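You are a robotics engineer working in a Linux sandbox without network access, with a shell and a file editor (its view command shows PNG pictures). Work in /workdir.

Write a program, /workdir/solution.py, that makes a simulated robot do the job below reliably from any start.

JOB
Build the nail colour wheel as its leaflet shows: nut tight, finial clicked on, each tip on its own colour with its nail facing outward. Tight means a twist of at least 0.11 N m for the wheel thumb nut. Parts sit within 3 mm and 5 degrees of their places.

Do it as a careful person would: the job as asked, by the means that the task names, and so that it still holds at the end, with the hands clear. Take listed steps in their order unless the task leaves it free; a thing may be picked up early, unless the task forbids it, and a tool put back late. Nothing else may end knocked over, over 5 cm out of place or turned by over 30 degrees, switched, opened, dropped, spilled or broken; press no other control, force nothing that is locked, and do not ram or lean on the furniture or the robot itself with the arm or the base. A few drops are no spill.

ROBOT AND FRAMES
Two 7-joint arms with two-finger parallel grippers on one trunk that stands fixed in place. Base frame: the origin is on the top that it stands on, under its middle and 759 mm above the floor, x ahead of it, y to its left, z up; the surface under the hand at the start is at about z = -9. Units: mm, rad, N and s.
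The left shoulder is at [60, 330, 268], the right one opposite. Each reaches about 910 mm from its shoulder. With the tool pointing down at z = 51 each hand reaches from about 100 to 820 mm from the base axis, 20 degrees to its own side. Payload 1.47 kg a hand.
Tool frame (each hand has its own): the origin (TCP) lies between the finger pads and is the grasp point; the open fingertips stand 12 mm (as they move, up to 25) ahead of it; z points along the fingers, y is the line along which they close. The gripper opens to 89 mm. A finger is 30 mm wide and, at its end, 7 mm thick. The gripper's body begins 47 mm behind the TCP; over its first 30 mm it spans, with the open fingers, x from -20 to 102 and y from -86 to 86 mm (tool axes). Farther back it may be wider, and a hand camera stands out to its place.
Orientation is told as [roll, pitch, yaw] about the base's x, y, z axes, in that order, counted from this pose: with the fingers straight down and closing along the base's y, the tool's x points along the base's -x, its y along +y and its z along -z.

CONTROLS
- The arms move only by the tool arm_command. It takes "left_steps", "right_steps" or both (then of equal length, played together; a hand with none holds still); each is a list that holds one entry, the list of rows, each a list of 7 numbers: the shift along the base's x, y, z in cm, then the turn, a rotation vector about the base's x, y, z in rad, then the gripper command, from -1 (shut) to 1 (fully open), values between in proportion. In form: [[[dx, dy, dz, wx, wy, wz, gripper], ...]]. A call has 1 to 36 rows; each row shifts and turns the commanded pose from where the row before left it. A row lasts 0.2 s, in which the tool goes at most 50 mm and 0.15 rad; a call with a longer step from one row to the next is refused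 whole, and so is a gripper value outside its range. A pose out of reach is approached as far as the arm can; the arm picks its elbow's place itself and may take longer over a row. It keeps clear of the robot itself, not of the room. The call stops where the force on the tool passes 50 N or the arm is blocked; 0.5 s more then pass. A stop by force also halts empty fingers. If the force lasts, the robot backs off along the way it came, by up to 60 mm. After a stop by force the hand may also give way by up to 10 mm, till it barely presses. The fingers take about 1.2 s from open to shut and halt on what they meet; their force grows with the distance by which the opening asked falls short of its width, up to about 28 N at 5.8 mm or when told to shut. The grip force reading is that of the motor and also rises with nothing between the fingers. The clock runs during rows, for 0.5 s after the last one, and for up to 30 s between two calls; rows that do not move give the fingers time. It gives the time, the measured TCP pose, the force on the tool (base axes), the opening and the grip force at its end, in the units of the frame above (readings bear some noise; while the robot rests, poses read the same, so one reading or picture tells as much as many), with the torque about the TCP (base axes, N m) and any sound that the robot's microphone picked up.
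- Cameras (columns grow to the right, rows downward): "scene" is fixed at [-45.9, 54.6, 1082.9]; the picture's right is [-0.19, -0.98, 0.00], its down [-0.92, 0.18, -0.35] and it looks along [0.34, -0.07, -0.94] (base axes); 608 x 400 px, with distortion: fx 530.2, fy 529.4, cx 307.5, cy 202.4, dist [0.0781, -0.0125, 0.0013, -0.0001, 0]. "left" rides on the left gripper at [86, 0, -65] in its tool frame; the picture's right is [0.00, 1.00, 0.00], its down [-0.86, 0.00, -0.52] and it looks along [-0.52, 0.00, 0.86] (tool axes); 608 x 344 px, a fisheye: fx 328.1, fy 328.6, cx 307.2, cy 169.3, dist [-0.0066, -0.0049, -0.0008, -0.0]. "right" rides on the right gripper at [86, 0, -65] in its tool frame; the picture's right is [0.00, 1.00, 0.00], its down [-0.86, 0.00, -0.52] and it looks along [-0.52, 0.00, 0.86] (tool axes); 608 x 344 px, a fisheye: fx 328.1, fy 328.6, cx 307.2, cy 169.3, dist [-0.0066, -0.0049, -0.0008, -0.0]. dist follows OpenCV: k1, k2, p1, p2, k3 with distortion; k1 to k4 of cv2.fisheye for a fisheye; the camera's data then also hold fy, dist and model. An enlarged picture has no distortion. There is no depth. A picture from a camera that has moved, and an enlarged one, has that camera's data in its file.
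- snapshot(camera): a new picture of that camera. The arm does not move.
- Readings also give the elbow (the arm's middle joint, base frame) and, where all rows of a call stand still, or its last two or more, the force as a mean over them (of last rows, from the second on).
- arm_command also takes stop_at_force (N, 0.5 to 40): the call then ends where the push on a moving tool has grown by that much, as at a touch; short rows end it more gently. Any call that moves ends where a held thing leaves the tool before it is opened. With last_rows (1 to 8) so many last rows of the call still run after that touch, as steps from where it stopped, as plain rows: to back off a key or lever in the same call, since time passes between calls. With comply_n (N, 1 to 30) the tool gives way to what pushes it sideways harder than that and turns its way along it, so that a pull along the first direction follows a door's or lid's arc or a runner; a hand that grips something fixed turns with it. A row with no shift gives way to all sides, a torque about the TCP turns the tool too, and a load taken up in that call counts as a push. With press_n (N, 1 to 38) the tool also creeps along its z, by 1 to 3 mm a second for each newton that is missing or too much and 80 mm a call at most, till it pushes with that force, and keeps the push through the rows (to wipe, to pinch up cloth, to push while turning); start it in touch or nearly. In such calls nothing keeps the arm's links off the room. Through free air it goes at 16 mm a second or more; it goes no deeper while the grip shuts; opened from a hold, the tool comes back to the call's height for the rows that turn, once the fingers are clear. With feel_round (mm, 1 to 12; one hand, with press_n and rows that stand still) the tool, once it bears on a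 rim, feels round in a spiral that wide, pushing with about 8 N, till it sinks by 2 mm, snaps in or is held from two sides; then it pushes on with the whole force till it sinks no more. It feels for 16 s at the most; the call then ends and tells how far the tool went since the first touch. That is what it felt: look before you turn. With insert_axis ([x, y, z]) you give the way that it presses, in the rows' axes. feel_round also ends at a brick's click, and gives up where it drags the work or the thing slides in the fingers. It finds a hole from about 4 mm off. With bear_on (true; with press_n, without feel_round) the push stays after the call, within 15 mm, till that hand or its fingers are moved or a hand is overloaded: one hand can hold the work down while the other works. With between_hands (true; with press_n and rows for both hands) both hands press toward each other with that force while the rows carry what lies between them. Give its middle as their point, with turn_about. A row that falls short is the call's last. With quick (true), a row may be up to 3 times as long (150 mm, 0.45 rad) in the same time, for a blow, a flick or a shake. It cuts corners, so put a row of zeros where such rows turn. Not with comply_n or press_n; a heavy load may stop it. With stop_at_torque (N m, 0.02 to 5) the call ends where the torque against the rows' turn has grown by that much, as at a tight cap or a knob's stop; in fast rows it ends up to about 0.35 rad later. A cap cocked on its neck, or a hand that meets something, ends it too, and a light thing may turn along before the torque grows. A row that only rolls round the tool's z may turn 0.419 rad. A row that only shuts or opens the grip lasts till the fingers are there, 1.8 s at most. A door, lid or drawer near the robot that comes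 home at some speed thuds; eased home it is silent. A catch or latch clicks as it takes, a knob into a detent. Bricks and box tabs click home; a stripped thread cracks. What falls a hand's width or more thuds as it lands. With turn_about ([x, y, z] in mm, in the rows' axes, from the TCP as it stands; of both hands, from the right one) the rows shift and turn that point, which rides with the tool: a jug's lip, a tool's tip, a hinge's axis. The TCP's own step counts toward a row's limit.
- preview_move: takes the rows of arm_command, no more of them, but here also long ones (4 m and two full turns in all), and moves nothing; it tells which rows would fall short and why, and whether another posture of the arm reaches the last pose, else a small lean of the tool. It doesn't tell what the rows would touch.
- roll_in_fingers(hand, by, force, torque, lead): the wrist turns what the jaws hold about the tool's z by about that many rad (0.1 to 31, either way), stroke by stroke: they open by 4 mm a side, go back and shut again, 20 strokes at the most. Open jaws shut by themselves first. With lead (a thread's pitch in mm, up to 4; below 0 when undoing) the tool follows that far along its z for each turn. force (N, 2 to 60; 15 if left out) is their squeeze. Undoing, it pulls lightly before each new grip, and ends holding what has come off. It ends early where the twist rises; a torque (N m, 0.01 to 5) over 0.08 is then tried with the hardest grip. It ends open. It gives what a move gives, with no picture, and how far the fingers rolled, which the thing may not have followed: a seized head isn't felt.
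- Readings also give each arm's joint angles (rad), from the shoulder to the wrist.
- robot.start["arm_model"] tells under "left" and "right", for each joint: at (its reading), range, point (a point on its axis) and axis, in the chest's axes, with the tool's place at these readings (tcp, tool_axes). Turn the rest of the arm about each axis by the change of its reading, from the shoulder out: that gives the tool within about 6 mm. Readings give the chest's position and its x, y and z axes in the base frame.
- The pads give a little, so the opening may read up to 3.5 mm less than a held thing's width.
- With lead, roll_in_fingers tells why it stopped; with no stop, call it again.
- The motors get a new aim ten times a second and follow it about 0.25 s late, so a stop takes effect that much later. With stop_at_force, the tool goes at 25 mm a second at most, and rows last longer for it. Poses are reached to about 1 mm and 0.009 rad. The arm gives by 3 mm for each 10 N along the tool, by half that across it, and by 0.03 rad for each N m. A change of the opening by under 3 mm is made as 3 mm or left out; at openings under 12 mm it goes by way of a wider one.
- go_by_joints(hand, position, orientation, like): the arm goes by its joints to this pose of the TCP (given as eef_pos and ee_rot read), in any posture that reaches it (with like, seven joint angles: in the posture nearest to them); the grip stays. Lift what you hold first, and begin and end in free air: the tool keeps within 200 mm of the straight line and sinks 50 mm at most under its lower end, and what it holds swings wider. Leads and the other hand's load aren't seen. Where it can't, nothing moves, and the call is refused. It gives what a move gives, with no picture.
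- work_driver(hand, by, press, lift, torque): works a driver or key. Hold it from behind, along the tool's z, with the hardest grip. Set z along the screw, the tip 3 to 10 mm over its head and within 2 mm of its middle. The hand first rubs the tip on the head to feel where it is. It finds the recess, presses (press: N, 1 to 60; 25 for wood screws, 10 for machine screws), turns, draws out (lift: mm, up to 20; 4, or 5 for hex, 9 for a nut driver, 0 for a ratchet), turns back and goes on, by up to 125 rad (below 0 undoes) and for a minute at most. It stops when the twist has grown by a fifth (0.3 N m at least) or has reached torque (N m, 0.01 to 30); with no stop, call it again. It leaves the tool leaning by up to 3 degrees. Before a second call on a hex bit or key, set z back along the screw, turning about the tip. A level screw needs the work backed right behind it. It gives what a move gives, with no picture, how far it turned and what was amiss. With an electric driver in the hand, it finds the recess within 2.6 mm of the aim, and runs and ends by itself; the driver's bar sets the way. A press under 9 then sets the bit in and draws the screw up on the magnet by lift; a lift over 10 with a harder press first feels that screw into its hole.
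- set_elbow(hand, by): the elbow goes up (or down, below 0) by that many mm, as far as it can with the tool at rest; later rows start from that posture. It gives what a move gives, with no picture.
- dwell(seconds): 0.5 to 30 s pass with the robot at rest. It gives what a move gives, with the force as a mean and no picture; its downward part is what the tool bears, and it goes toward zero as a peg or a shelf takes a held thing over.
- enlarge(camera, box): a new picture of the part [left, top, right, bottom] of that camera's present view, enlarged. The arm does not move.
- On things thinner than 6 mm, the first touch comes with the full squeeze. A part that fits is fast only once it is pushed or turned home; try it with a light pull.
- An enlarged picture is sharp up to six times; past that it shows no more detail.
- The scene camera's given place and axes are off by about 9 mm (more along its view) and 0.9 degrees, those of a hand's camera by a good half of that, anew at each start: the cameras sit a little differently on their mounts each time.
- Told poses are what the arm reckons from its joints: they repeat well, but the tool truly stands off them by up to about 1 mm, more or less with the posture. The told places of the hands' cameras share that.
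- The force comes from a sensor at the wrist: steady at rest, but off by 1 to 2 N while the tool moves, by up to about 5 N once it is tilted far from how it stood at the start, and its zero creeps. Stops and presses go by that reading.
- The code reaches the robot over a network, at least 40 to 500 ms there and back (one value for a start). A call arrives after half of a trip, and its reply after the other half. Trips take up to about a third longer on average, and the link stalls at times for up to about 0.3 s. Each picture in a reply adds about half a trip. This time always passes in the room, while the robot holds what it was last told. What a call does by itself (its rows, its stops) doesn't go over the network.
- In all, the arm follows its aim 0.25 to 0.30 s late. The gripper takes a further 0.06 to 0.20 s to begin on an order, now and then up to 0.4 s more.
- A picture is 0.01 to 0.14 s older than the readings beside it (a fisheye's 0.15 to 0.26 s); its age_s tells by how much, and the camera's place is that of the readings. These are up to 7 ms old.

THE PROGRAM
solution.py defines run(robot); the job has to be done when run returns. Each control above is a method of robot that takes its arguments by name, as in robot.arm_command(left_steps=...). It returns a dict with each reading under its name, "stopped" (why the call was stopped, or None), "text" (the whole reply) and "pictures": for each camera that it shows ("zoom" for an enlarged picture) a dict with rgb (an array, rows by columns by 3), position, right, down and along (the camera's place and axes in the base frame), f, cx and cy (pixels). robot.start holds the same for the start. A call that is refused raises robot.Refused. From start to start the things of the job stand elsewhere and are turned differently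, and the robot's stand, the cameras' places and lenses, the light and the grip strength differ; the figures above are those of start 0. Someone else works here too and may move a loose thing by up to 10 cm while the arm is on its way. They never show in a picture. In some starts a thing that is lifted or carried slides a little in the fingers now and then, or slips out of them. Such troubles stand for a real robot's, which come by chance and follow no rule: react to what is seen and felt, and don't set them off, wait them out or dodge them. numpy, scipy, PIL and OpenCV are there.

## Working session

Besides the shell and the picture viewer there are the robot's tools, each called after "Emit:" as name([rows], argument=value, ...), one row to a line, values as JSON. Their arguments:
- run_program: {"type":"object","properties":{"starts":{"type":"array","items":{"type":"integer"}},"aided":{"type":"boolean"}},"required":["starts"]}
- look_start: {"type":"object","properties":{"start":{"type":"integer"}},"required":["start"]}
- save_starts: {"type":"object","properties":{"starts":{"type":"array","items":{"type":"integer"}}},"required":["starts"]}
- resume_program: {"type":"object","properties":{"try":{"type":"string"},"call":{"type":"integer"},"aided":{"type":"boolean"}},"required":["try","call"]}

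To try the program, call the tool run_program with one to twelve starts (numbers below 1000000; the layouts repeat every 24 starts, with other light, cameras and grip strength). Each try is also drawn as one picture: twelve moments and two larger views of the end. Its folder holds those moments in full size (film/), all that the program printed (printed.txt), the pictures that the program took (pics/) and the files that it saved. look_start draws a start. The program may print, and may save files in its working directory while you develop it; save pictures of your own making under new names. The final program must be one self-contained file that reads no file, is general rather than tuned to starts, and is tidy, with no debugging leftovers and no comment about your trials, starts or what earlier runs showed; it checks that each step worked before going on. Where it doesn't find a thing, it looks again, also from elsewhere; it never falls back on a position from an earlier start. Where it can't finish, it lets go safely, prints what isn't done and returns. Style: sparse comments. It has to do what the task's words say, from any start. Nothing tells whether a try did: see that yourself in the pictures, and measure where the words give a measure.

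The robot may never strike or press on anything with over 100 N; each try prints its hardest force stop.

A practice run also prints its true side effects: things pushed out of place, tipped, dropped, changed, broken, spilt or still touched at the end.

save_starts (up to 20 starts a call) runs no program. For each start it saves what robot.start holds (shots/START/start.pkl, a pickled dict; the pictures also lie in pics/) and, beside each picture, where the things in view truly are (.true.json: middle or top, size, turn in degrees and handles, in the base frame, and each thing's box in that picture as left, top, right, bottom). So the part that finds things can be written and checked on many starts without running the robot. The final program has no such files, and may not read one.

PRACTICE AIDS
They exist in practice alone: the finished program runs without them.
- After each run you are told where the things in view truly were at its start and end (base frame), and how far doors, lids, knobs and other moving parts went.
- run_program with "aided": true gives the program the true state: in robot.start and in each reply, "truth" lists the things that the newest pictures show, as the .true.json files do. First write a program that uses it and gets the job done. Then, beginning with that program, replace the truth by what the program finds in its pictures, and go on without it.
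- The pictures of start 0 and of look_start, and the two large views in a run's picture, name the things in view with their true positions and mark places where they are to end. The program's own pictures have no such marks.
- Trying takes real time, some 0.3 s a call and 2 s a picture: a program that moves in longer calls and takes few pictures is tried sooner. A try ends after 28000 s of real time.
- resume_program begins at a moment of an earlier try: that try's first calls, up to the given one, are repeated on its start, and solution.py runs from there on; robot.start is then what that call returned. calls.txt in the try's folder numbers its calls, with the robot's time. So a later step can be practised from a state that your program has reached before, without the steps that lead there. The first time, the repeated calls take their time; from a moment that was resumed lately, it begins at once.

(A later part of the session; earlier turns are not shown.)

```bash
cd /workdir && cat dev/src/60_eyes.py dev/src/70_plan.py
```

```text
# ---------------------------------------------------------------- finding things

GOOD_FIT = 0.38


class Scene:
    """What is known about the table, and the looking that keeps it up to date."""

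    def __init__(self, robot):
        self.arms = [Arm(robot, 'left'), Arm(robot, 'right')]
        self.active = None
        self.parts = {}
        self.stack = []
        self.table = 0.0
        self.board = self.leaflet = None
        self.clutter = np.zeros((0, 3))

    def missing(self):
        return [name for name in LEAFLET_ORDER if name not in self.parts]

    def loose(self):
        return [part for part in self.parts.values() if part not in self.stack]

    def on_board(self, points, margin=0.0):
        return (abs(place(inverse(self.board), points)[..., :2]) < BOARD[:2] - margin).all(-1)

    def ground(self, points):
        plates = (abs(points[..., 0] - 55) < 88) & (abs(abs(points[..., 1]) - 338) < 70)
        return np.maximum(self.table + BOARD[2] * self.on_board(points, -2), np.where(plates, 0, self.table))

    def space(self, without=()):
        gone = [*without, *(arm.held for arm in self.arms)]
        clouds = [part.cloud for part in (self.leaflet, *self.parts.values()) if part not in gone]
        return Space(np.vstack([*ROBOT_PIECES, self.clutter, *clouds]), self.ground)

    def rest_pose(self, arm):
        return np.array([1.4 * arm.side, 430, 370, -arm.side * np.pi / 2, LOOK_DOWN, 0])

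    def use(self, arm):
        """Only one arm at a time leaves its rest."""
        if self.active not in (None, arm):
            self.travel(self.active, self.active.pose_at(self.rest_pose(self.active)))
        self.active = arm

    def handiest(self, point):
        return min(self.arms, key=lambda arm: abs(arm.polar(frame(point))[1] - 420) - 120 * (arm is self.active))

    def travel(self, arm, pose, space=None):
        way = (space or self.space()).route(arm, arm.here(), arm.polar(pose), max(arm.gap, arm.opening), arm.load)
        if way is None or not arm.can_follow(way):
            raise NoWay('no clear way for the arm')
        arm.follow(way)

    def sweep(self):
        """Pictures of the whole table from both hands, high above everything."""
        for arm in self.arms:
            start = arm.here()
            arm.follow([start, np.array([*start[:2], 370, *start[3:]])])
        for arm in sorted(self.arms, key=lambda a: -a.side * a.here()[0]):
            arm.opening = OPEN
            arm.follow([arm.here(), self.rest_pose(arm)])
        self.active, views = None, []
        inward = [(azimuth, 430, 360, -90, LOOK_DOWN) for azimuth in range(80, -71, -25)]
        outward = [(-50, 480, 470, -20, 0.2), (-25, 380, 480, 70, LOOK_DOWN), (10, 420, 380, 90, LOOK_DOWN),
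                   (45, 450, 480, 60, 0.2)]
        for arm in self.arms:
            for azimuth, radius, height, wrist, pitch in inward + outward:
                azimuth, wrist = np.radians([azimuth, wrist]) * arm.side
                arm.follow([arm.here(), np.array([azimuth, radius, height, wrist, pitch, 0])])
                views += [arm.picture((left, 0, left + 275, 275)) for left in (45, 292)]
            arm.follow([arm.here(), self.rest_pose(arm)])
        return views

    def look(self, arm, point, radius, count):
        """Pictures of a point from different sides."""
        self.use(arm)
        space, load, views, options = self.space(), arm.load, [], []
        if load is None:
            arm.opening = OPEN
        blockers = space.cloud[(norm(space.cloud - point) > radius * 0.7) & (norm(space.cloud - point) < 350)][::2]
        azimuth = arm.polar(frame(point))[0]
        asides = (-0.5, 0, 0.5) if load is None or arm.held.kind in SMALL else (-0.95, 0.95)
        for wrist, pitch, aside, distance in itertools.product(
                np.linspace(-2.6, 2.6, 11), (0, LOOK_DOWN) if load is None else (0,), asides, (210, 290, 400)):
            eye = tool_pose(point, azimuth + wrist + np.pi, pitch) @ HAND_CAMERA
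            sight = eye[:3, :3] @ unit(np.array([aside, -0.15, 1]))
            eye[:3, 3] = point - sight * max(distance, distance + 2 * radius - 140)
            pose = eye @ inverse(HAND_CAMERA)
            posture = arm.posture(pose)
            if posture:
                hidden = (segment_distance(blockers, point, eye[:3, 3]) < 17).any()
                cost = distance / 150 + 5 * abs(np.arccos(-sight[2]) - 0.55) + 4 * hidden + posture.strain
                options.append((pose, arm.polar(pose), sight, cost))
        while options and len(views) < count:
            here, sights = arm.here(), [unit(point - view.eye) for view in views]
            options.sort(key=lambda o: o[3] + norm((o[1] - here) * (1.5, 0.004, 0.004, 0.5, 1, 1))
                         + sum(12 * max(0.85 - norm(o[2] - sight), 0) for sight in sights))
            pose = options.pop(0)[0]
            with contextlib.suppress(NoWay):
                if space.aloft(arm, pose, max(arm.gap, arm.opening), load):
                    self.travel(arm, pose, space)
                    views.append(arm.zoom(point, radius))
        return views

    def survey(self):
        """Finds the table, the board, the leaflet and the parts."""
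        views = self.sweep()
        points = calibrate_on_scene(views, [arm.camera for arm in self.arms])
        heights = points[abs(points[:, 2]) < 30, 2]
        level = max(heights[::5], key=lambda z: (abs(heights - z) < 1.5).sum())
        self.table = float(np.median(heights[abs(heights - level) < 3]))
        height = self.table + BOARD[2]
        views = [view.without(ROBOT_PIECES) for view in views]
        top = top_view(views, height)
        for kind in ('wheel', 'foot'):
            fit = large_fit(kind, views, (350, 0, height) + SHAPES[kind].middle, (650, 1150, 0), [top])
            self.parts[kind] = Part(kind, fit.pose)
        spots = block(self.parts['foot'].pose[:3, 3] * (1, 1, 0) + height * Z, (200, 200, 0), 8)
        pose = search(SHAPES['board'], [top], spins(120, np.pi), spots, 8, cues=80)[0].pose
        self.board = refine(SHAPES['board'], pose, views, 5, (20, 20, 0.5, 1e-4, 1e-4, 0.1)).pose
        self.find_leaflet(views)
        self.find_clutter(points, top)
        self.hunt(views, self.board, (560, 300))

    def find_leaflet(self, views):
        shape, fits = SHAPES['leaflet'], []
        for side in (self.board, self.board @ turn(Z * np.pi)):
            spots = place(side, block((0, 170, -BOARD[2]) + shape.middle, (180, 90, 0), 9))
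            near = [view for view in views if view.shows(place(side, shape.cloud + 170 * Y)).mean() > 0.1]
            if near:
                rough = search(shape, near, spins(17, 1.0, side), spots, 2.5, keep=4, cues=100, slack=5)
                fits += [refine(shape, fit.pose, near, 5, (20, 20, 1, 1e-4, 1e-4, 0.1)) for fit in rough]
        self.leaflet = Part('leaflet', best(fits).pose)

    def find_clutter(self, points, top):
        """Things beside the board that are tall, or wide and coloured."""
        tall = points[points[:, 2] > self.table + 65]
        tall = tall[cKDTree(tall).query_ball_point(tall, 20, return_length=True) >= 8]
        wide = block((350, 0, self.table + 30), (690, 1190, 0), 12)
        wide = wide[sample(widely_coloured(top, 2.0), top.project(wide)) > 0]
        found = np.vstack([tall, wide])
        known = self.space().tree.query(found)[0] < 45
        self.clutter = found[~known & ~self.on_board(found)]

    def candidates(self, views, centre, reach):
        """Places where something small and not yet known stands out in all the pictures, the likeliest first."""
        x, y = (np.arange(-r, r, 4) for r in reach)
        heights = self.table + np.arange(8, 50, 8)
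        points = place(centre, grid(x, y, [0]))[:, None] * (1, 1, 0) + heights[:, None] * Z
        points = points.reshape(len(x), -1, 3)
        total, count = np.zeros(points.shape[:2]), np.zeros(points.shape[:2])
        known = [solid for part in (self.leaflet, *self.parts.values()) for solid in part.solids()]
        views = [view.without(known) for view in views]
        for view in views:
            view = view.reduced((view.eye[2] - self.table) / view.f / 1.5)
            pixels, change = view.project(points), standing_out(view, self.table)
            shown = sample(cv2.erode(view.open, disc(5)), pixels)
            total += np.sqrt(sample(change, pixels)) * shown
            count += shown
        scores = (total / (count + 0.7)).reshape(len(x), len(y), -1).max(2)
        points = points[:, ::len(heights)] * (1, 1, 0) + (self.table + 22) * Z
        scores *= (self.ground(points) != 0) & (norm(points[..., :2]) > 60)
        peaks = (scores == ndimage.maximum_filter(scores, footprint=disc(7))) & (scores > 0.35)
        found = []
        for point in points[peaks][np.argsort(-scores[peaks])[:60]]:
            near = sorted((view for view in views if view.shows(point)), key=lambda view: norm(view.eye - point))[:4]
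            for kind in likely_kinds(near, point) if near else ():
                score, pose = rough_fit(kind, near, point)
                found.append((score * min(1, 0.7 * len(near)), place(pose, SHAPES[kind].middle)))
        found = [point for score, point in sorted(found, key=lambda pair: -pair[0]) if score > 0.05]
        return [point for k, point in enumerate(found) if all(norm(point - other) > 16 for other in found[:k])]

    def hunt(self, views, centre, reach):
        """Looks closely at whatever might be a missing part."""
        for kind in {'wheel', 'foot'} & set(self.missing()):
            point = centre[:3, 3] * (1, 1, 0) + (self.table + BOARD[2]) * Z + SHAPES[kind].middle
            point = place(large_fit(kind, views, point, (*reach, 0)).pose, SHAPES[kind].middle)
            self.examine(self.handiest(point), point, kind)
        if not self.missing():
            return
        points, count = self.candidates(views, centre, reach), len(self.missing())
        points[:count] = sorted(points[:count], key=lambda point: point[1])
        for point in points[:count + 3]:
            if self.missing() and self.space().tree.query(point)[0] > 9:
                self.examine(self.handiest(point), point)

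    def seek(self, near=None):
        """Looks for the missing parts: round a point first, then all along the board."""
        spots = [place(self.board, (x, y, 0)) for y in (-110, 110) for x in np.linspace(-450, 450, 5)]
        if near is not None:
            spots = [near * (1, 1, 0), *sorted(spots, key=lambda spot: norm(spot - near))]
        for spot in spots:
            views = self.look(self.handiest(spot), spot, 180, 3) if self.missing() else []
            if views:
                self.hunt(views, frame(spot), (170, 170))

    def unhidden(self, views, point, but=()):
        """The pictures without the parts that stand in front of a point."""
        others = [part for part in self.parts.values() if part not in but and norm(part.middle - point) > 16]
        return [view.without([solid for part in others for solid in part.solids() if part.kind in SMALL
                              and norm(part.middle - view.eye) < norm(point - view.eye)]) for view in views]

    def examine(self, arm, point, kind=None):
        """Looks closely at a place; returns the part that is there, or None."""
        views = self.look(arm, point, SHAPES[kind or 'tip'].radius + 16, 3)
        views = self.unhidden(views, point)
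        if len(views) < 2:
            return None
        if kind in ('foot', 'wheel'):
            fits = {kind: large_fit(kind, views, point, (25, 25, 5))}
        else:
            fits = {kind: close_fit(kind, views, point, 12) for kind in ([kind] if kind else likely_kinds(views, point))}
        kind = max(fits, key=lambda k: fits[k].score, default=None)
        if kind is None or fits[kind].score < GOOD_FIT:
            return None
        name = self.shade_of(fits[kind].pose, views) if kind == 'tip' else kind
        part = self.parts.setdefault(name, Part(name, None))
        part.pose = fits[kind].pose
        return part

    def shade_of(self, pose, views):
        """A tip's colour; one that is known to be elsewhere needs clearer evidence."""
        misfits = shade_misfits(pose, views)
        for part in self.parts.values():
            if part.kind == 'tip' and norm(part.pose[:3, 3] - pose[:3, 3]) > 15:
                misfits[part.name] += np.inf if part in self.stack else 0.5
        return min(misfits, key=misfits.get)

    def locate(self, arm, part):
        """Measures a part afresh; where it has gone, it is sought."""
        if self.examine(arm, part.middle, part.kind) is not part:
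            del self.parts[part.name]
            self.seek(part.middle)
            raise Trouble(f'the {part.kind} was no longer in its place')
# ---------------------------------------------------------------- choosing grasps and places

# A part's width, the height at which it is taken, the heights between which the pads bite,
# and the height that the pads must stay above.
Grip = namedtuple('Grip', 'width height low high floor')
GRIPS = {'foot': Grip(8, 59, 52, 66, 18), 'collar': Grip(24, 24, 3, 29, 1), 'wheel': Grip(32, 14.5, 8, 21, 7),
         'nut': Grip(25.3, 10, 5.5, 14.5, 0), 'finial': Grip(25.2, 19, 19.5, 21.5, 1), 'tip': Grip(18, 14.5, 4, 17.5, 0)}
SPARE = 10.0
# What carries each part on the post, at what height, and how much higher it sits until it is made fast.
SEATS = {'collar': ('foot', 16, 0), 'wheel': ('foot', 46, 0), 'nut': ('wheel', 22, 7), 'finial': ('wheel', 38, 2)}
Move = namedtuple('Move', 'cost grasp goal')


def pad_ends(width):
    outline = [(0, 0), (12, 0), (14.8, 1.2), (16, 4), (16, 12)]
    return np.vstack([grid([-x, x], np.outer([-1, 1], [gap / 2, gap / 2 + 7.5]).ravel(), [fingertip(gap) - back])
                      for x, back in outline for gap in (width, width + SPARE)])


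PADS = {kind: pad_ends(grip.width) for kind, grip in GRIPS.items()}


def bite(kind, hold):
    """How far the pads reach over a part that has this pose in the tool's frame."""
    grip = GRIPS[kind]
    x, _, z = place(hold, np.outer(np.linspace(grip.low, grip.high, 7), Z)).T
    return np.minimum(16 - abs(x), fingertip(grip.width) - z).max()


def lean_of(tool):
    return np.pi - tilt_of(tool)


def lean_cost(lean):
    return 3 * abs(lean) + lean ** 2


class Planner(Scene):
    def __init__(self, robot):
        super().__init__(robot)
        self.builder = None
        self.site = None

    def seat(self, part):
        """Where a part belongs on what has been built so far."""
        if part.kind == 'tip':
            spin = around(10)[list(SHADES).index(part.name)]
            return self.parts['wheel'].pose @ turn(Z * spin) @ frame((PEG_RING, 0, PLATE))
        carrier, height, _ = SEATS[part.kind]
        return self.parts[carrier].pose @ frame(height * Z)

    def grasp_on(self, part, spin, angle):
        """The tool's pose in the part's frame, with the pads off the ground; None if they would not bite."""
        grip, pads = GRIPS[part.kind], PADS[part.kind]
        grasp = turn(Z * (spin + bearing(part.pose[2]))) @ turn(Y * angle) @ POINT_DOWN
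        if lean_of(part.pose @ grasp) > 1.2:
            return None
        height = grip.height if abs(angle) < 0.4 else (grip.low + grip.high) / 2
        grasp = frame(height * Z) @ grasp @ frame((7 - fingertip(grip.width)) * Z)
        grasp[2, 3] += max(0, grip.floor - place(grasp, pads)[:, 2].min())
        tool = part.pose @ grasp
        points, up = place(tool, pads), Z - tool[2, 1] * tool[:3, 1]
        tool[:3, 3] += up / up[2] * max(0, (self.ground(points) - points[:, 2]).max() + 1.2)
        grasp = inverse(part.pose) @ tool
        return grasp if bite(part.kind, inverse(grasp)) > 2 else None

    def grasps(self, arm, part, space, angle, count=48):
        """The grasps at this angle to the part's axis that the arm can take, the best first."""
        found = []
        for spin in around(count):
            grasp = self.grasp_on(part, spin, angle)
            if grasp is not None:
                tool = part.pose @ grasp
                cost = space.cost(arm, tool, GRIPS[part.kind].width + SPARE)
                if cost < np.inf:
                    cost += lean_cost(lean_of(tool)) + 4 * ramp(bite(part.kind, inverse(grasp)), 6, 2)
                    found.append(Move(cost, grasp, None))
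        return sorted(found, key=lambda move: move.cost)

    def moves(self, arm, part, degrees, keep, goals):
        """Grasps paired with their best goals; `goals` gives a grasp's goals with their extra costs."""
        space, found = self.space([part]), []
        for angle in np.radians(degrees):
            for cost, grasp, _ in self.grasps(arm, part, space, angle)[:keep]:
                ends = [Move(cost + extra + space.cost(arm, goal @ grasp, GRIPS[part.kind].width + SPARE), grasp, goal)
                        for goal, extra in goals(grasp)]
                found += sorted(ends, key=lambda move: move.cost)[:2]
        return sorted((move for move in found if move.cost < np.inf), key=lambda move: move.cost)

    def mounting_moves(self, arm, part):
        seat = self.seat(part)
        if tilt_of(part.pose) > 0.3:
            return []
        goals = [(seat @ turn(Z * spin), 0) for spin in around(1 if part.kind == 'tip' else 16)]
        return self.moves(arm, part, (0, -10, 10, -20, 20), 48 if part.kind == 'tip' else 5, lambda grasp: goals)

    def parking_moves(self, arm, part, tilts):
        spots = self.free_spots(arm, part)
        degrees = np.arange(-180, 180, 7.5) if part.kind in SMALL else np.arange(-30, 31, 10)
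        return self.moves(arm, part, degrees, 2, lambda grasp: self.parked(part, grasp, spots, tilts))

    def parked(self, part, grasp, spots, tilts):
        """Poses, with their costs, in which a part so grasped can be set on the spots at one of the tilts."""
        angle = np.arctan2(grasp[2, 0], -grasp[2, 2])
        for pitch in wrap(angle + np.array(tilts)):
            for yaw in around(12) if abs(pitch) < 1.2 else ():
                tool = tool_pose((0, 0, 0), yaw, pitch)
                pose = tool @ inverse(grasp)
                lowest = min(place(pose, part.shape.cloud)[:, 2].min(), place(tool, PADS[part.kind])[:, 2].min())
                origin = np.array([*place(pose, part.shape.middle)[:2], lowest])
                for spot, cost in spots:
                    inward = pose[:3, 2] @ unit((self.builder.shoulder - spot) * (1, 1, 0))
                    yield frame(spot - origin) @ pose, cost + lean_cost(pitch) + 3 * ramp(inward, -0.3, 1)

    def level_spots(self, radius):
        """Places on or beside the board where a disc of this radius lies flat."""
        spots = place(self.board, block((0, 0, 0), BOARD * (1, 1, 0) + (0, 80, 0), 10))
        heights = self.ground(spots[:, None] + lathe([(radius, 0)], 16)[0])
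        spots[:, 2] = heights[:, 0]
        return spots[(np.ptp(heights, axis=1) == 0) & (heights[:, 0] != 0)]

    def in_the_way(self, points, margin):
        """Whether points lie where the foot has yet to pass or the wheel will stand over them."""
        way = np.array([self.parts['foot'].pose[:2, 3] + 0.01, self.site[:2]])
        return (segment_distance(points[:, :2], *way) < 75 + margin) | (norm(points[:, :2] - way[1]) < 108 + margin)

    def free_spots(self, arm, part, count=8):
        """Roomy places within reach of this arm and the building arm, with their costs."""
        radius = part.shape.radius
        spots = self.level_spots(radius + 4)
        others = self.space([part]).cloud
        room = cKDTree(others[others[:, 2] < 140, :2]).query(spots[:, :2])[0] - radius
        own, builders = (norm((spots - a.shoulder)[:, :2]) for a in (arm, self.builder))
        costs = (norm(spots - part.middle) / 300 + 3 * ramp(room, 70, 15) + 1.5 * ~self.on_board(spots)
                 + 2 * ramp(abs(builders - 450), 100, 230) + 2 * ramp(abs(own - 450), 100, 300))
        usable = (room > 15) & (abs(builders - 450) < 230) & (own < 800) & ~self.in_the_way(spots, radius + 5)
        chosen = []
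        for k in sorted(np.flatnonzero(usable), key=costs.__getitem__):
            if len(chosen) < count and all(norm(spots[k] - spot) > 50 for spot, _ in chosen):
                chosen.append((spots[k], costs[k]))
        return chosen

    def can_build(self, arm, site, space):
        """Whether the arm can turn the nut and reach every peg of a wheel built here."""
        nut = [arm.pose_at([*arm.polar(frame(site + 95 * Z))[:3], wrist, 0, 0]) for wrist in np.linspace(-2.7, 2.7, 9)]
        pegs = [[tool_pose(site + place(turn(Z * spin), (PEG_RING, 0, 84)), spin + side) for side in (-1.57, 1.57)]
                for spin in around(10)]
        return (all(space.allows(arm, pose, 40) for pose in nut)
                and all(any(space.allows(arm, pose, 28) for pose in poses) for poses in pegs))

    def choose_site(self):
        """Where to build, and with which arm: where the foot stands if that will do, else close by."""
        foot, space = self.parts['foot'], self.space(self.parts.values())
        here, spots = foot.pose[:3, 3], self.level_spots(62)
        spots = spots[self.on_board(spots) & (space.tree.query(spots + 40 * Z)[0] > 95)]
        others = [part for part in self.parts.values() if part is not foot]

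        def effort(spot):
            crowd = [part.shape.radius * 3 for part in others if norm(part.middle - spot) < 100 + part.shape.radius]
            return norm(spot - here) + sum(crowd) + 2 * max(0, min(abs(norm((spot - arm.shoulder)[:2]) - 440) for arm in self.arms) - 130)

        sites = sorted(spots, key=effort)
        if tilt_of(foot.pose) < 0.035 and np.ptp(self.ground(here + lathe([(40, 0)])[0])) == 0:
            sites.insert(0, here)
        for site in sites:
            for arm in sorted(self.arms, key=lambda a: abs(norm((site - a.shoulder)[:2]) - 440)):
                if abs(norm((site - arm.shoulder)[:2]) - 440) < 165 and self.can_build(arm, site, space):
                    self.builder, self.site = arm, site
                    return
        raise Trouble('there is no place to build within reach')

    def is_workable(self, arm, part, move):
        """Whether the whole carry has a clear way that the arm can follow."""
        space, gap = self.space([part]), GRIPS[part.kind].width + SPARE
        load = place(inverse(move.grasp), part.shape.cloud)
        ends = [pose @ move.grasp for pose in (part.pose, move.goal)]
        hovers = [space.hover(arm, pose, gap, load) for pose in ends]
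        if any(pose is None for pose in hovers):
            return False
        first, last = map(arm.polar, hovers)
        coming, going = self.space().route(arm, arm.here(), first, gap), space.route(arm, first, last, gap, load)
        return bool(coming and going) and arm.can_follow([*coming, arm.polar(ends[0]), *going, arm.polar(ends[1])])
```

```bash
cd /workdir && cat dev/src/80_hands.py dev/src/90_job.py; cat dev/exp_elbow.py
```

```text
# ---------------------------------------------------------------- handling the parts

class Handler(Planner):
    def __init__(self, robot):
        super().__init__(robot)
        self.measured = set()

    def anchor(self):
        return self.parts['wheel' if self.parts.get('wheel') in self.stack else 'foot']

    def shift_stack(self, change):
        for part in self.stack:
            part.pose = change @ part.pose
        self.site = self.parts['foot'].pose[:3, 3]

    def fit_stack(self, views, spread=FREE, camera=None):
        """Brings what is built up to date from these pictures; False if they do not show it there."""
        anchor = self.anchor()
        shape, above = anchor.shape, self.stack[self.stack.index(anchor) + 1:]
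        spins = (0, -0.21, 0.21) if anchor.kind == 'wheel' else (0,)
        pose = best(refine(shape, anchor.pose @ turn(Z * spin), views, 4, spread) for spin in spins).pose
        if anchor.kind == 'wheel':
            pose = min((pose @ turn(Z * spin) for spin in around(10)), key=lambda p: wheel_misfit(p, views))
        views = [view.without(place(pose @ inverse(anchor.pose), part.cloud) for part in above) for view in views]
        score, pose = refine(shape, pose, views, 1.5, spread)
        if score < 0.3:
            return False
        if camera:
            pose = refine(shape, pose, views, 1.0, spread, camera).pose
        self.shift_stack(pose @ inverse(anchor.pose))
        return True

    def measure_stack(self, arm, count=3, camera=None):
        anchor = self.anchor()
        if self.fit_stack(self.look(arm, anchor.middle, 92, count), camera=camera):
            return
        views = self.look(arm, anchor.middle, 180, 3)
        if views:
            score, pose = large_fit(anchor.kind, views, anchor.middle, (130, 130, 0))
            if score > 0.25:
                self.shift_stack(pose @ inverse(anchor.pose))
        if not self.fit_stack(self.look(arm, anchor.middle, 92, count), camera=camera):
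            raise Trouble(f'the {anchor.kind} is not to be seen')

    def get_bearings(self, arm):
        """Each arm trues its camera on the foot or the wheel before it works on them."""
        if (arm, self.anchor()) not in self.measured:
            self.measure_stack(arm, 7, arm.camera)
            self.measured.add((arm, self.anchor()))

    def pick(self, arm, part, grasp):
        width, tool = GRIPS[part.kind].width, part.pose @ grasp
        above = self.space([part]).hover(arm, tool, width + SPARE, None)
        if above is None:
            raise NoWay(f'there is no room over the {part.kind}')
        arm.grip(width + SPARE)
        self.travel(arm, above)
        views = self.unhidden([arm.zoom(part.middle, part.shape.radius + 8)], part.middle)
        score, pose = refine(part.shape, part.pose, views, 1.5, (2, 2, 0.05, 1e-4, 1e-4, 0.01))
        if score < 0.25 or norm(pose[:3, 3] - part.pose[:3, 3]) > 2.5:
            raise Trouble(f'the {part.kind} has moved')
        arm.move(frame(approach(tool) * 5) @ tool, stop_at_force=5)
        if arm.move(tool, step=2, stop_at_force=4):
            arm.move(frame(approach(tool)) @ arm.aim)
        if norm(arm.pose[:3, 3] - tool[:3, 3]) > 4:
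            raise Trouble(f'the fingers met something on their way to the {part.kind}')
        arm.grip(0)
        if abs(arm.gap - width + 0.5) > 2.5:
            arm.grip(max(arm.gap, width) + SPARE)
            raise Trouble(f'the fingers missed the {part.kind}')
        hold = inverse(arm.pose) @ part.pose
        pivot = place(hold, GRIPS[part.kind].height * Z)
        squared = turn(np.cross(hold[:3, 2], unit(hold[:3, 2] * (1, 0, 1))))
        arm.held, arm.hold = part, frame(pivot * (1, 0, 1)) @ squared @ frame(-pivot) @ hold

    def withdraw(self, arm):
        """Backs out to where the hand and its load are free to travel."""
        above = self.space().hover(arm, arm.aim, arm.gap, arm.load, 30)
        if arm.move(frame(approach(arm.aim) * 70) @ arm.aim if above is None else above, step=12):
            raise Trouble(arm.reply['stopped'])

    def check_hold(self, arm):
        """Measures how the held part sits in the fingers."""
        part = arm.held
        if abs(arm.gap - GRIPS[part.kind].width + 0.5) > 3:
            raise Trouble(f'the {part.kind} has slipped')
        middle = place(arm.hold, part.shape.middle)
        view = arm.zoom(place(arm.pose, middle), part.shape.radius + 10, between_fingers=True)
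        view.told = inverse(arm.pose) @ view.told
        spread = (2, 0.5, 2, 0.003, 0.1, 0.02)
        fit = refine(part.shape, arm.hold, [view], 1.5, spread)
        if fit.score < 0.5:
            turns = [turn(Y * tilt) @ frame(axes=arm.hold[:3, :3]) for tilt in np.linspace(-0.6, 0.6, 13)]
            rough = search(part.shape, [view], turns, block(middle, (12, 0, 15), 1.0), 0.8, keep=4, cues=80)
            fit = best([fit, *(refine(part.shape, pose, [view], 1.0, spread) for _, pose in rough)])
        if fit.score < 0.3:
            raise Trouble(f'the {part.kind} does not sit right in the fingers')
        arm.hold = fit.pose

    def set_down(self, arm, goal):
        part, tool = arm.held, goal @ inverse(arm.hold)
        if not arm.move(frame(5 * Z) @ tool, stop_at_force=5):
            arm.move(frame(-4 * Z) @ tool, step=1.5, stop_at_force=3.5)
        if abs(lean_of(tool)) > 0.2:
            arm.move(frame(0.8 * Z) @ arm.aim)
        self.release(arm)

    def release(self, arm):
        part, arm.held = arm.held, None
        part.pose = arm.pose @ arm.hold
        arm.grip(GRIPS[part.kind].width + SPARE)
        self.withdraw(arm)

    def carry(self, arm, goal, rise):
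        space, gap = self.space(), GRIPS[arm.held.kind].width + SPARE
        tool = goal @ inverse(arm.hold)
        above = space.hover(arm, tool, gap, arm.load, rise)
        if above is None or not space.allows(arm, tool, gap, None, 0.5):
            raise NoWay(f'there is no room to put the {arm.held.kind}')
        self.travel(arm, above, space)

    def park(self, arm, goal):
        self.carry(arm, goal, 30)
        self.set_down(arm, goal)

    def aim_at_seat(self, arm, spin):
        """Brings the held part over its seat, by pictures of both; returns the seat."""
        part = arm.held
        for _ in range(4):
            seat = self.seat(part) @ spin
            planned = seat @ inverse(arm.hold)
            self.carry(arm, seat, {'collar': 100, 'wheel': 70, 'tip': 60}.get(part.kind, 50))
            self.check_hold(arm)
            held = [place(arm.pose, arm.load)]
            if part.kind != 'wheel':
                view = arm.zoom(self.anchor().middle, 90).without(held)
                if not self.fit_stack([view], (5, 5, 1e-3, 1e-5, 1e-5, 0.3)):
                    self.measure_stack(arm)
                    continue
            seat = self.seat(part) @ spin
            if part.kind in ('collar', 'nut', 'finial'):
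                foot = self.parts['foot'].pose
                view = arm.zoom(place(foot, 90 * Z), 20).without(held)
                score, post = refine(SHAPES['post'], foot, [view], 0.8, (1, 1, 1e-3, 1e-5, 1e-5, 1e-5))
                if score > GOOD_FIT:
                    seat = post @ inverse(foot) @ seat
            if norm((seat @ inverse(arm.hold) - planned)[:3, 3]) < 4:
                return seat
        raise Trouble(f'the {part.kind} could not be lined up')

    def mount(self, arm, goal):
        """Lowers the held part on to the post or its peg, feeling for the way in if it catches."""
        part = arm.held
        spin = inverse(self.seat(part)) @ goal
        if part.kind == 'wheel':
            self.confirm_foot(arm)
        seat = self.aim_at_seat(arm, spin)
        tool = seat @ inverse(arm.hold)
        proud = SEATS[part.kind][2] if part.kind in SEATS else 0
        entry = PEG_HEIGHT if part.kind == 'tip' else self.parts['foot'].pose[2, 3] + POST_HEIGHT - seat[2, 3]
        if arm.move(frame((entry + 3) * Z) @ tool, stop_at_force=5):
            raise Trouble(f'the {part.kind} met something on its way')
        for attempt in range(4):
            if attempt:
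                arm.play([arm.aim], press_n=9, feel_round=3, insert_axis=[0, 0, -1])
            else:
                arm.move(frame((proud - 2) * Z) @ tool, step=2, stop_at_force=6)
            if arm.pose[2, 3] - tool[2, 3] < proud + 2.5:
                return self.release(arm)
        raise Trouble(f'the {part.kind} did not go on')

    def confirm_foot(self, arm):
        """The held wheel hides the foot from above, so it is checked from the side."""
        foot = self.parts['foot']
        score, pose = refine(foot.shape, foot.pose, self.look(arm, foot.middle, 80, 1), 2, (5, 5, 1e-3, 1e-5, 1e-5, 1e-5))
        if score < 0.25 or norm(pose[:3, 3] - foot.pose[:3, 3]) > 2.5:
            self.measure_stack(arm)

    def shift_part(self, part, onto_stack):
        """Makes one move with a part: on to its seat if that is wanted and possible, else to a better place."""
        rest = 1.38 if part.kind == 'finial' else np.pi / 2
        ways = [None] * onto_stack + [(0,), (-0.2, 0.2)] + [(-rest, rest)] * bool(tilt_of(part.pose) > 0.6)
        for tilts, arm in itertools.product(ways, sorted(self.arms, key=lambda a: a is not self.builder)):
            def plan():
                return self.parking_moves(arm, part, tilts) if tilts else self.mounting_moves(arm, part)

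            if not plan():
                continue
            if not tilts:
                self.get_bearings(arm)
            self.locate(arm, part)
            move = next((move for move in plan()[:16] if self.is_workable(arm, part, move)), None)
            if move:
                self.pick(arm, part, move.grasp)
                self.withdraw(arm)
                if tilts:
                    self.park(arm, move.goal)
                else:
                    self.mount(arm, move.goal)
                return self.locate(arm, part)
        raise NoWay(f'the {part.kind} cannot be reached')

    def recover(self):
        """Gets the working hand free, empty and into an easy posture."""
        arm = self.active
        if arm is None:
            return
        arm.play([])
        part = arm.held
        if part and arm.gap < 0.4 * GRIPS[part.kind].width:
            part.pose, arm.held = frame(arm.pose[:3, 3] * (1, 1, 0)), None
        if not self.space().aloft(arm, arm.aim, arm.gap, arm.load):
            self.withdraw(arm)
        if arm.held:
            self.put_aside(arm)

    def put_aside(self, arm):
        part, grasp, space = arm.held, inverse(arm.hold), self.space()
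        goals = [(cost + 5 * tilt_of(goal) + space.cost(arm, goal @ grasp, arm.gap + SPARE), goal)
                 for goal, cost in self.parked(part, grasp, self.free_spots(arm, part), (0, -1.5, 1.5))]
        for goal in [goal for _, goal in sorted(goals, key=lambda pair: pair[0])[:20]] + [part.pose]:
            with contextlib.suppress(NoWay):
                return self.park(arm, goal)
        raise Trouble(f'there is nowhere to put the {part.kind}')

    def unwind(self, arm):
        """Brings the elbow back up."""
        pose = arm.pose_at([0, 430, 400, 0, 0, 0])
        self.use(arm)
        self.travel(arm, pose)
        arm.control('go_by_joints', position=pose[:3, 3].tolist(), orientation=[0, 0, np.pi],
                    like=[0, -0.3, 0, 2, 0, 1.3, 0])
# ---------------------------------------------------------------- the job

NUT_TORQUE = 0.16


class Job(Handler):
    def __init__(self, robot):
        super().__init__(robot)
        self.failures = (Trouble, robot.Refused)

    def persist(self, step, *arguments, tries=8):
        """Repeats a step until it reports that it is done."""
        for _ in range(tries):
            try:
                if step(*arguments):
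                    return True
            except self.failures as trouble:
                print(f'Trying again: {trouble}')
                self.regroup(isinstance(trouble, NoWay))
        return False

    def regroup(self, unwind):
        for _ in range(3):
            with contextlib.suppress(*self.failures):
                self.recover()
                if unwind and self.active:
                    self.unwind(self.active)
                return

    def find(self, name):
        if name not in self.parts:
            self.seek()
        if name not in self.parts:
            raise Trouble(f'the {name} is not to be seen')
        return self.parts[name]

    def make_room(self, spared=()):
        """Moves one part away from the building site; True once none is left there."""
        for part in self.loose():
            if part.name not in ('foot', *spared) and self.in_the_way(part.cloud, 0).any():
                self.shift_part(part, onto_stack=False)
                return False
        return True

    def stand_foot(self):
        """Sees that the foot stands level where an arm can work all round it."""
        foot = self.find('foot')
        self.locate(self.handiest(foot.middle), foot)
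        self.choose_site()
        if norm(self.site - foot.pose[:3, 3]) < 1:
            self.stack = [foot]
            return True
        if not self.persist(self.make_room, tries=12):
            raise Trouble('the way for the foot is not free')
        goals = [(frame(self.site) @ turn(Z * bearing(foot.pose[:3, 0])), 0)]
        for arm in sorted(self.arms, key=lambda a: a is not self.builder):
            for move in self.moves(arm, foot, (0, -15, 15, -30, 30), 12, lambda grasp: goals)[:12]:
                self.use(arm)
                if self.is_workable(arm, foot, move):
                    self.pick(arm, foot, move.grasp)
                    self.haul_foot(arm, move.goal)
                    return False
        raise NoWay('the foot cannot be reached')

    def haul_foot(self, arm, goal):
        """The foot is heavy, so it is carried just clear of the board."""
        foot, end = arm.held, frame(6 * Z) @ goal @ inverse(arm.hold)
        start = frame((*arm.aim[:2, 3], end[2, 3] + 60 * tilt_of(foot.pose)), end[:3, :3])
        if arm.move(start, step=4) or arm.move(end, step=10):
            self.release(arm)
        else:
            self.set_down(arm, goal)

    def is_seated(self, part):
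        offset = inverse(self.seat(part)) @ part.pose
        if part.kind != 'tip':
            return norm(offset[:2, 3]) < 3 and -3 < offset[2, 3] < SEATS[part.kind][2] + 3 and tilt_of(offset) < 0.15
        on_wheel = inverse(self.parts['wheel'].pose) @ part.pose
        facing = wrap(bearing(on_wheel[:3, 0]) - bearing(on_wheel[:3, 3]))
        return (abs(norm(on_wheel[:2, 3]) - PEG_RING) < 2 and abs(offset[1, 3]) < 15 and abs(offset[2, 3]) < 2
                and np.hypot(tilt_of(offset), facing) < 0.055)

    def add(self, name):
        """Takes a part one step nearer to its seat; True once it is there for good."""
        part = self.find(name)
        if not self.is_seated(part):
            if name == 'wheel':
                self.persist(self.make_room, ('wheel',))
            self.shift_part(part, onto_stack=True)
            if not self.is_seated(part):
                return False
        if name == 'nut':
            self.tighten(self.builder)
        if name == 'finial':
            self.click(self.builder)
        if name != 'wheel':
            part.pose = self.seat(part)
        self.stack.append(part)
        return True

    def come_down_on_post(self, arm, part, height, opening):
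        """Brings the fingertips to this height over the seat of a part on the post."""
        self.use(arm)
        spot = place(self.seat(part), (height + fingertip(opening)) * Z)
        tool = arm.pose_at([*arm.polar(frame(spot))[:3], 0, 0, 0])
        arm.grip(opening)
        self.travel(arm, frame(45 * Z) @ tool)
        if arm.move(tool, stop_at_force=5):
            raise Trouble(f'the fingers met something on their way to the {part.kind}')

    def height_over_seat(self, arm, part):
        self.locate(arm, part)
        return part.pose[2, 3] - self.seat(part)[2, 3]

    def tighten(self, arm):
        nut = self.parts['nut']
        self.come_down_on_post(arm, nut, nut.pose[2, 3] - self.seat(nut)[2, 3] + 4, 38)
        tight = any('rose to the torque' in arm.control('roll_in_fingers', by=31, lead=1.0, torque=NUT_TORQUE)
                    for _ in range(6))
        self.withdraw(arm)
        if self.height_over_seat(arm, nut) > 1.5 or not tight:
            raise Trouble('the nut is not tight')

    def click(self, arm):
        finial = self.parts['finial']
        self.come_down_on_post(arm, finial, finial.pose[2, 3] - self.seat(finial)[2, 3] + 35, 0)
        heard = False
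        for force in (20, 30, 38):
            if not heard:
                arm.play([arm.aim] * 8, press_n=force)
                heard = 'snap' in arm.reply['text'] or 'click' in arm.reply['text']
        self.withdraw(arm)
        if self.height_over_seat(arm, finial) > (2.5 if heard else 1.0):
            raise Trouble('the finial has not clicked on')

    def build(self):
        self.survey()
        self.seek()
        if not self.persist(self.stand_foot):
            return
        for name in LEAFLET_ORDER[1:]:
            if not self.persist(self.add, name) and name not in SHADES:
                return

    def stand_clear(self):
        self.regroup(unwind=False)
        with contextlib.suppress(*self.failures):
            self.use(None)


def run(robot):
    job = Job(robot)
    try:
        job.build()
    except job.failures as trouble:
        print(f'Stopped: {trouble}')
    job.stand_clear()
    undone = [name for name in LEAFLET_ORDER if job.parts.get(name) not in job.stack]
    print(f'Not in place: {", ".join(undone)}' if undone else 'The colour wheel is built.')
def run(robot):
    import pickle
    sc = Scene(robot); arm = sc.arms[1]; L = []
    s = arm.here(); arm.follow([s, np.array([*s[:2], 370, *s[3:]])])
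    def note(k): L.append((k, arm.reply['time'], arm.here(), arm.reading('joint angles'), arm.reading('elbow'), arm.pose, arm.reply['text'][-150:]))
    arm.follow([arm.here(), np.array([-1.9, 430, 370, 0, 0, 0])]); note('start')
    for mode in (0, 1, 2):
        rs = np.random.RandomState(1)
        for i in range(16):
            while 1:
                p = np.array([-1.95 + rs.uniform(-.35, .35), rs.uniform(260, 640), rs.uniform(70, 180), rs.uniform(-2.3, 2.3), rs.choice([0, 0, .54, 1.0, -.5]), 0])
                if all(arm.posture(q) for q in arm.between([arm.here(), p])): break
            if mode == 2 and i % 4 == 0:
                arm.control('set_elbow', by=-120); note('down')
            if not arm.can_follow([arm.here(), p]): note('no'); continue
            try: arm.follow([arm.here(), p]); note('move')
            except Trouble as e: note('trouble')
            if mode == 1:
                try: arm.control('set_elbow', by=250); note('up')
                except robot.Refused as e: print(e); arm.control('set_elbow', by=100); note('up')
    pickle.dump((L, robot.start['arm_model']), open('elbow.pkl', 'wb'))
```

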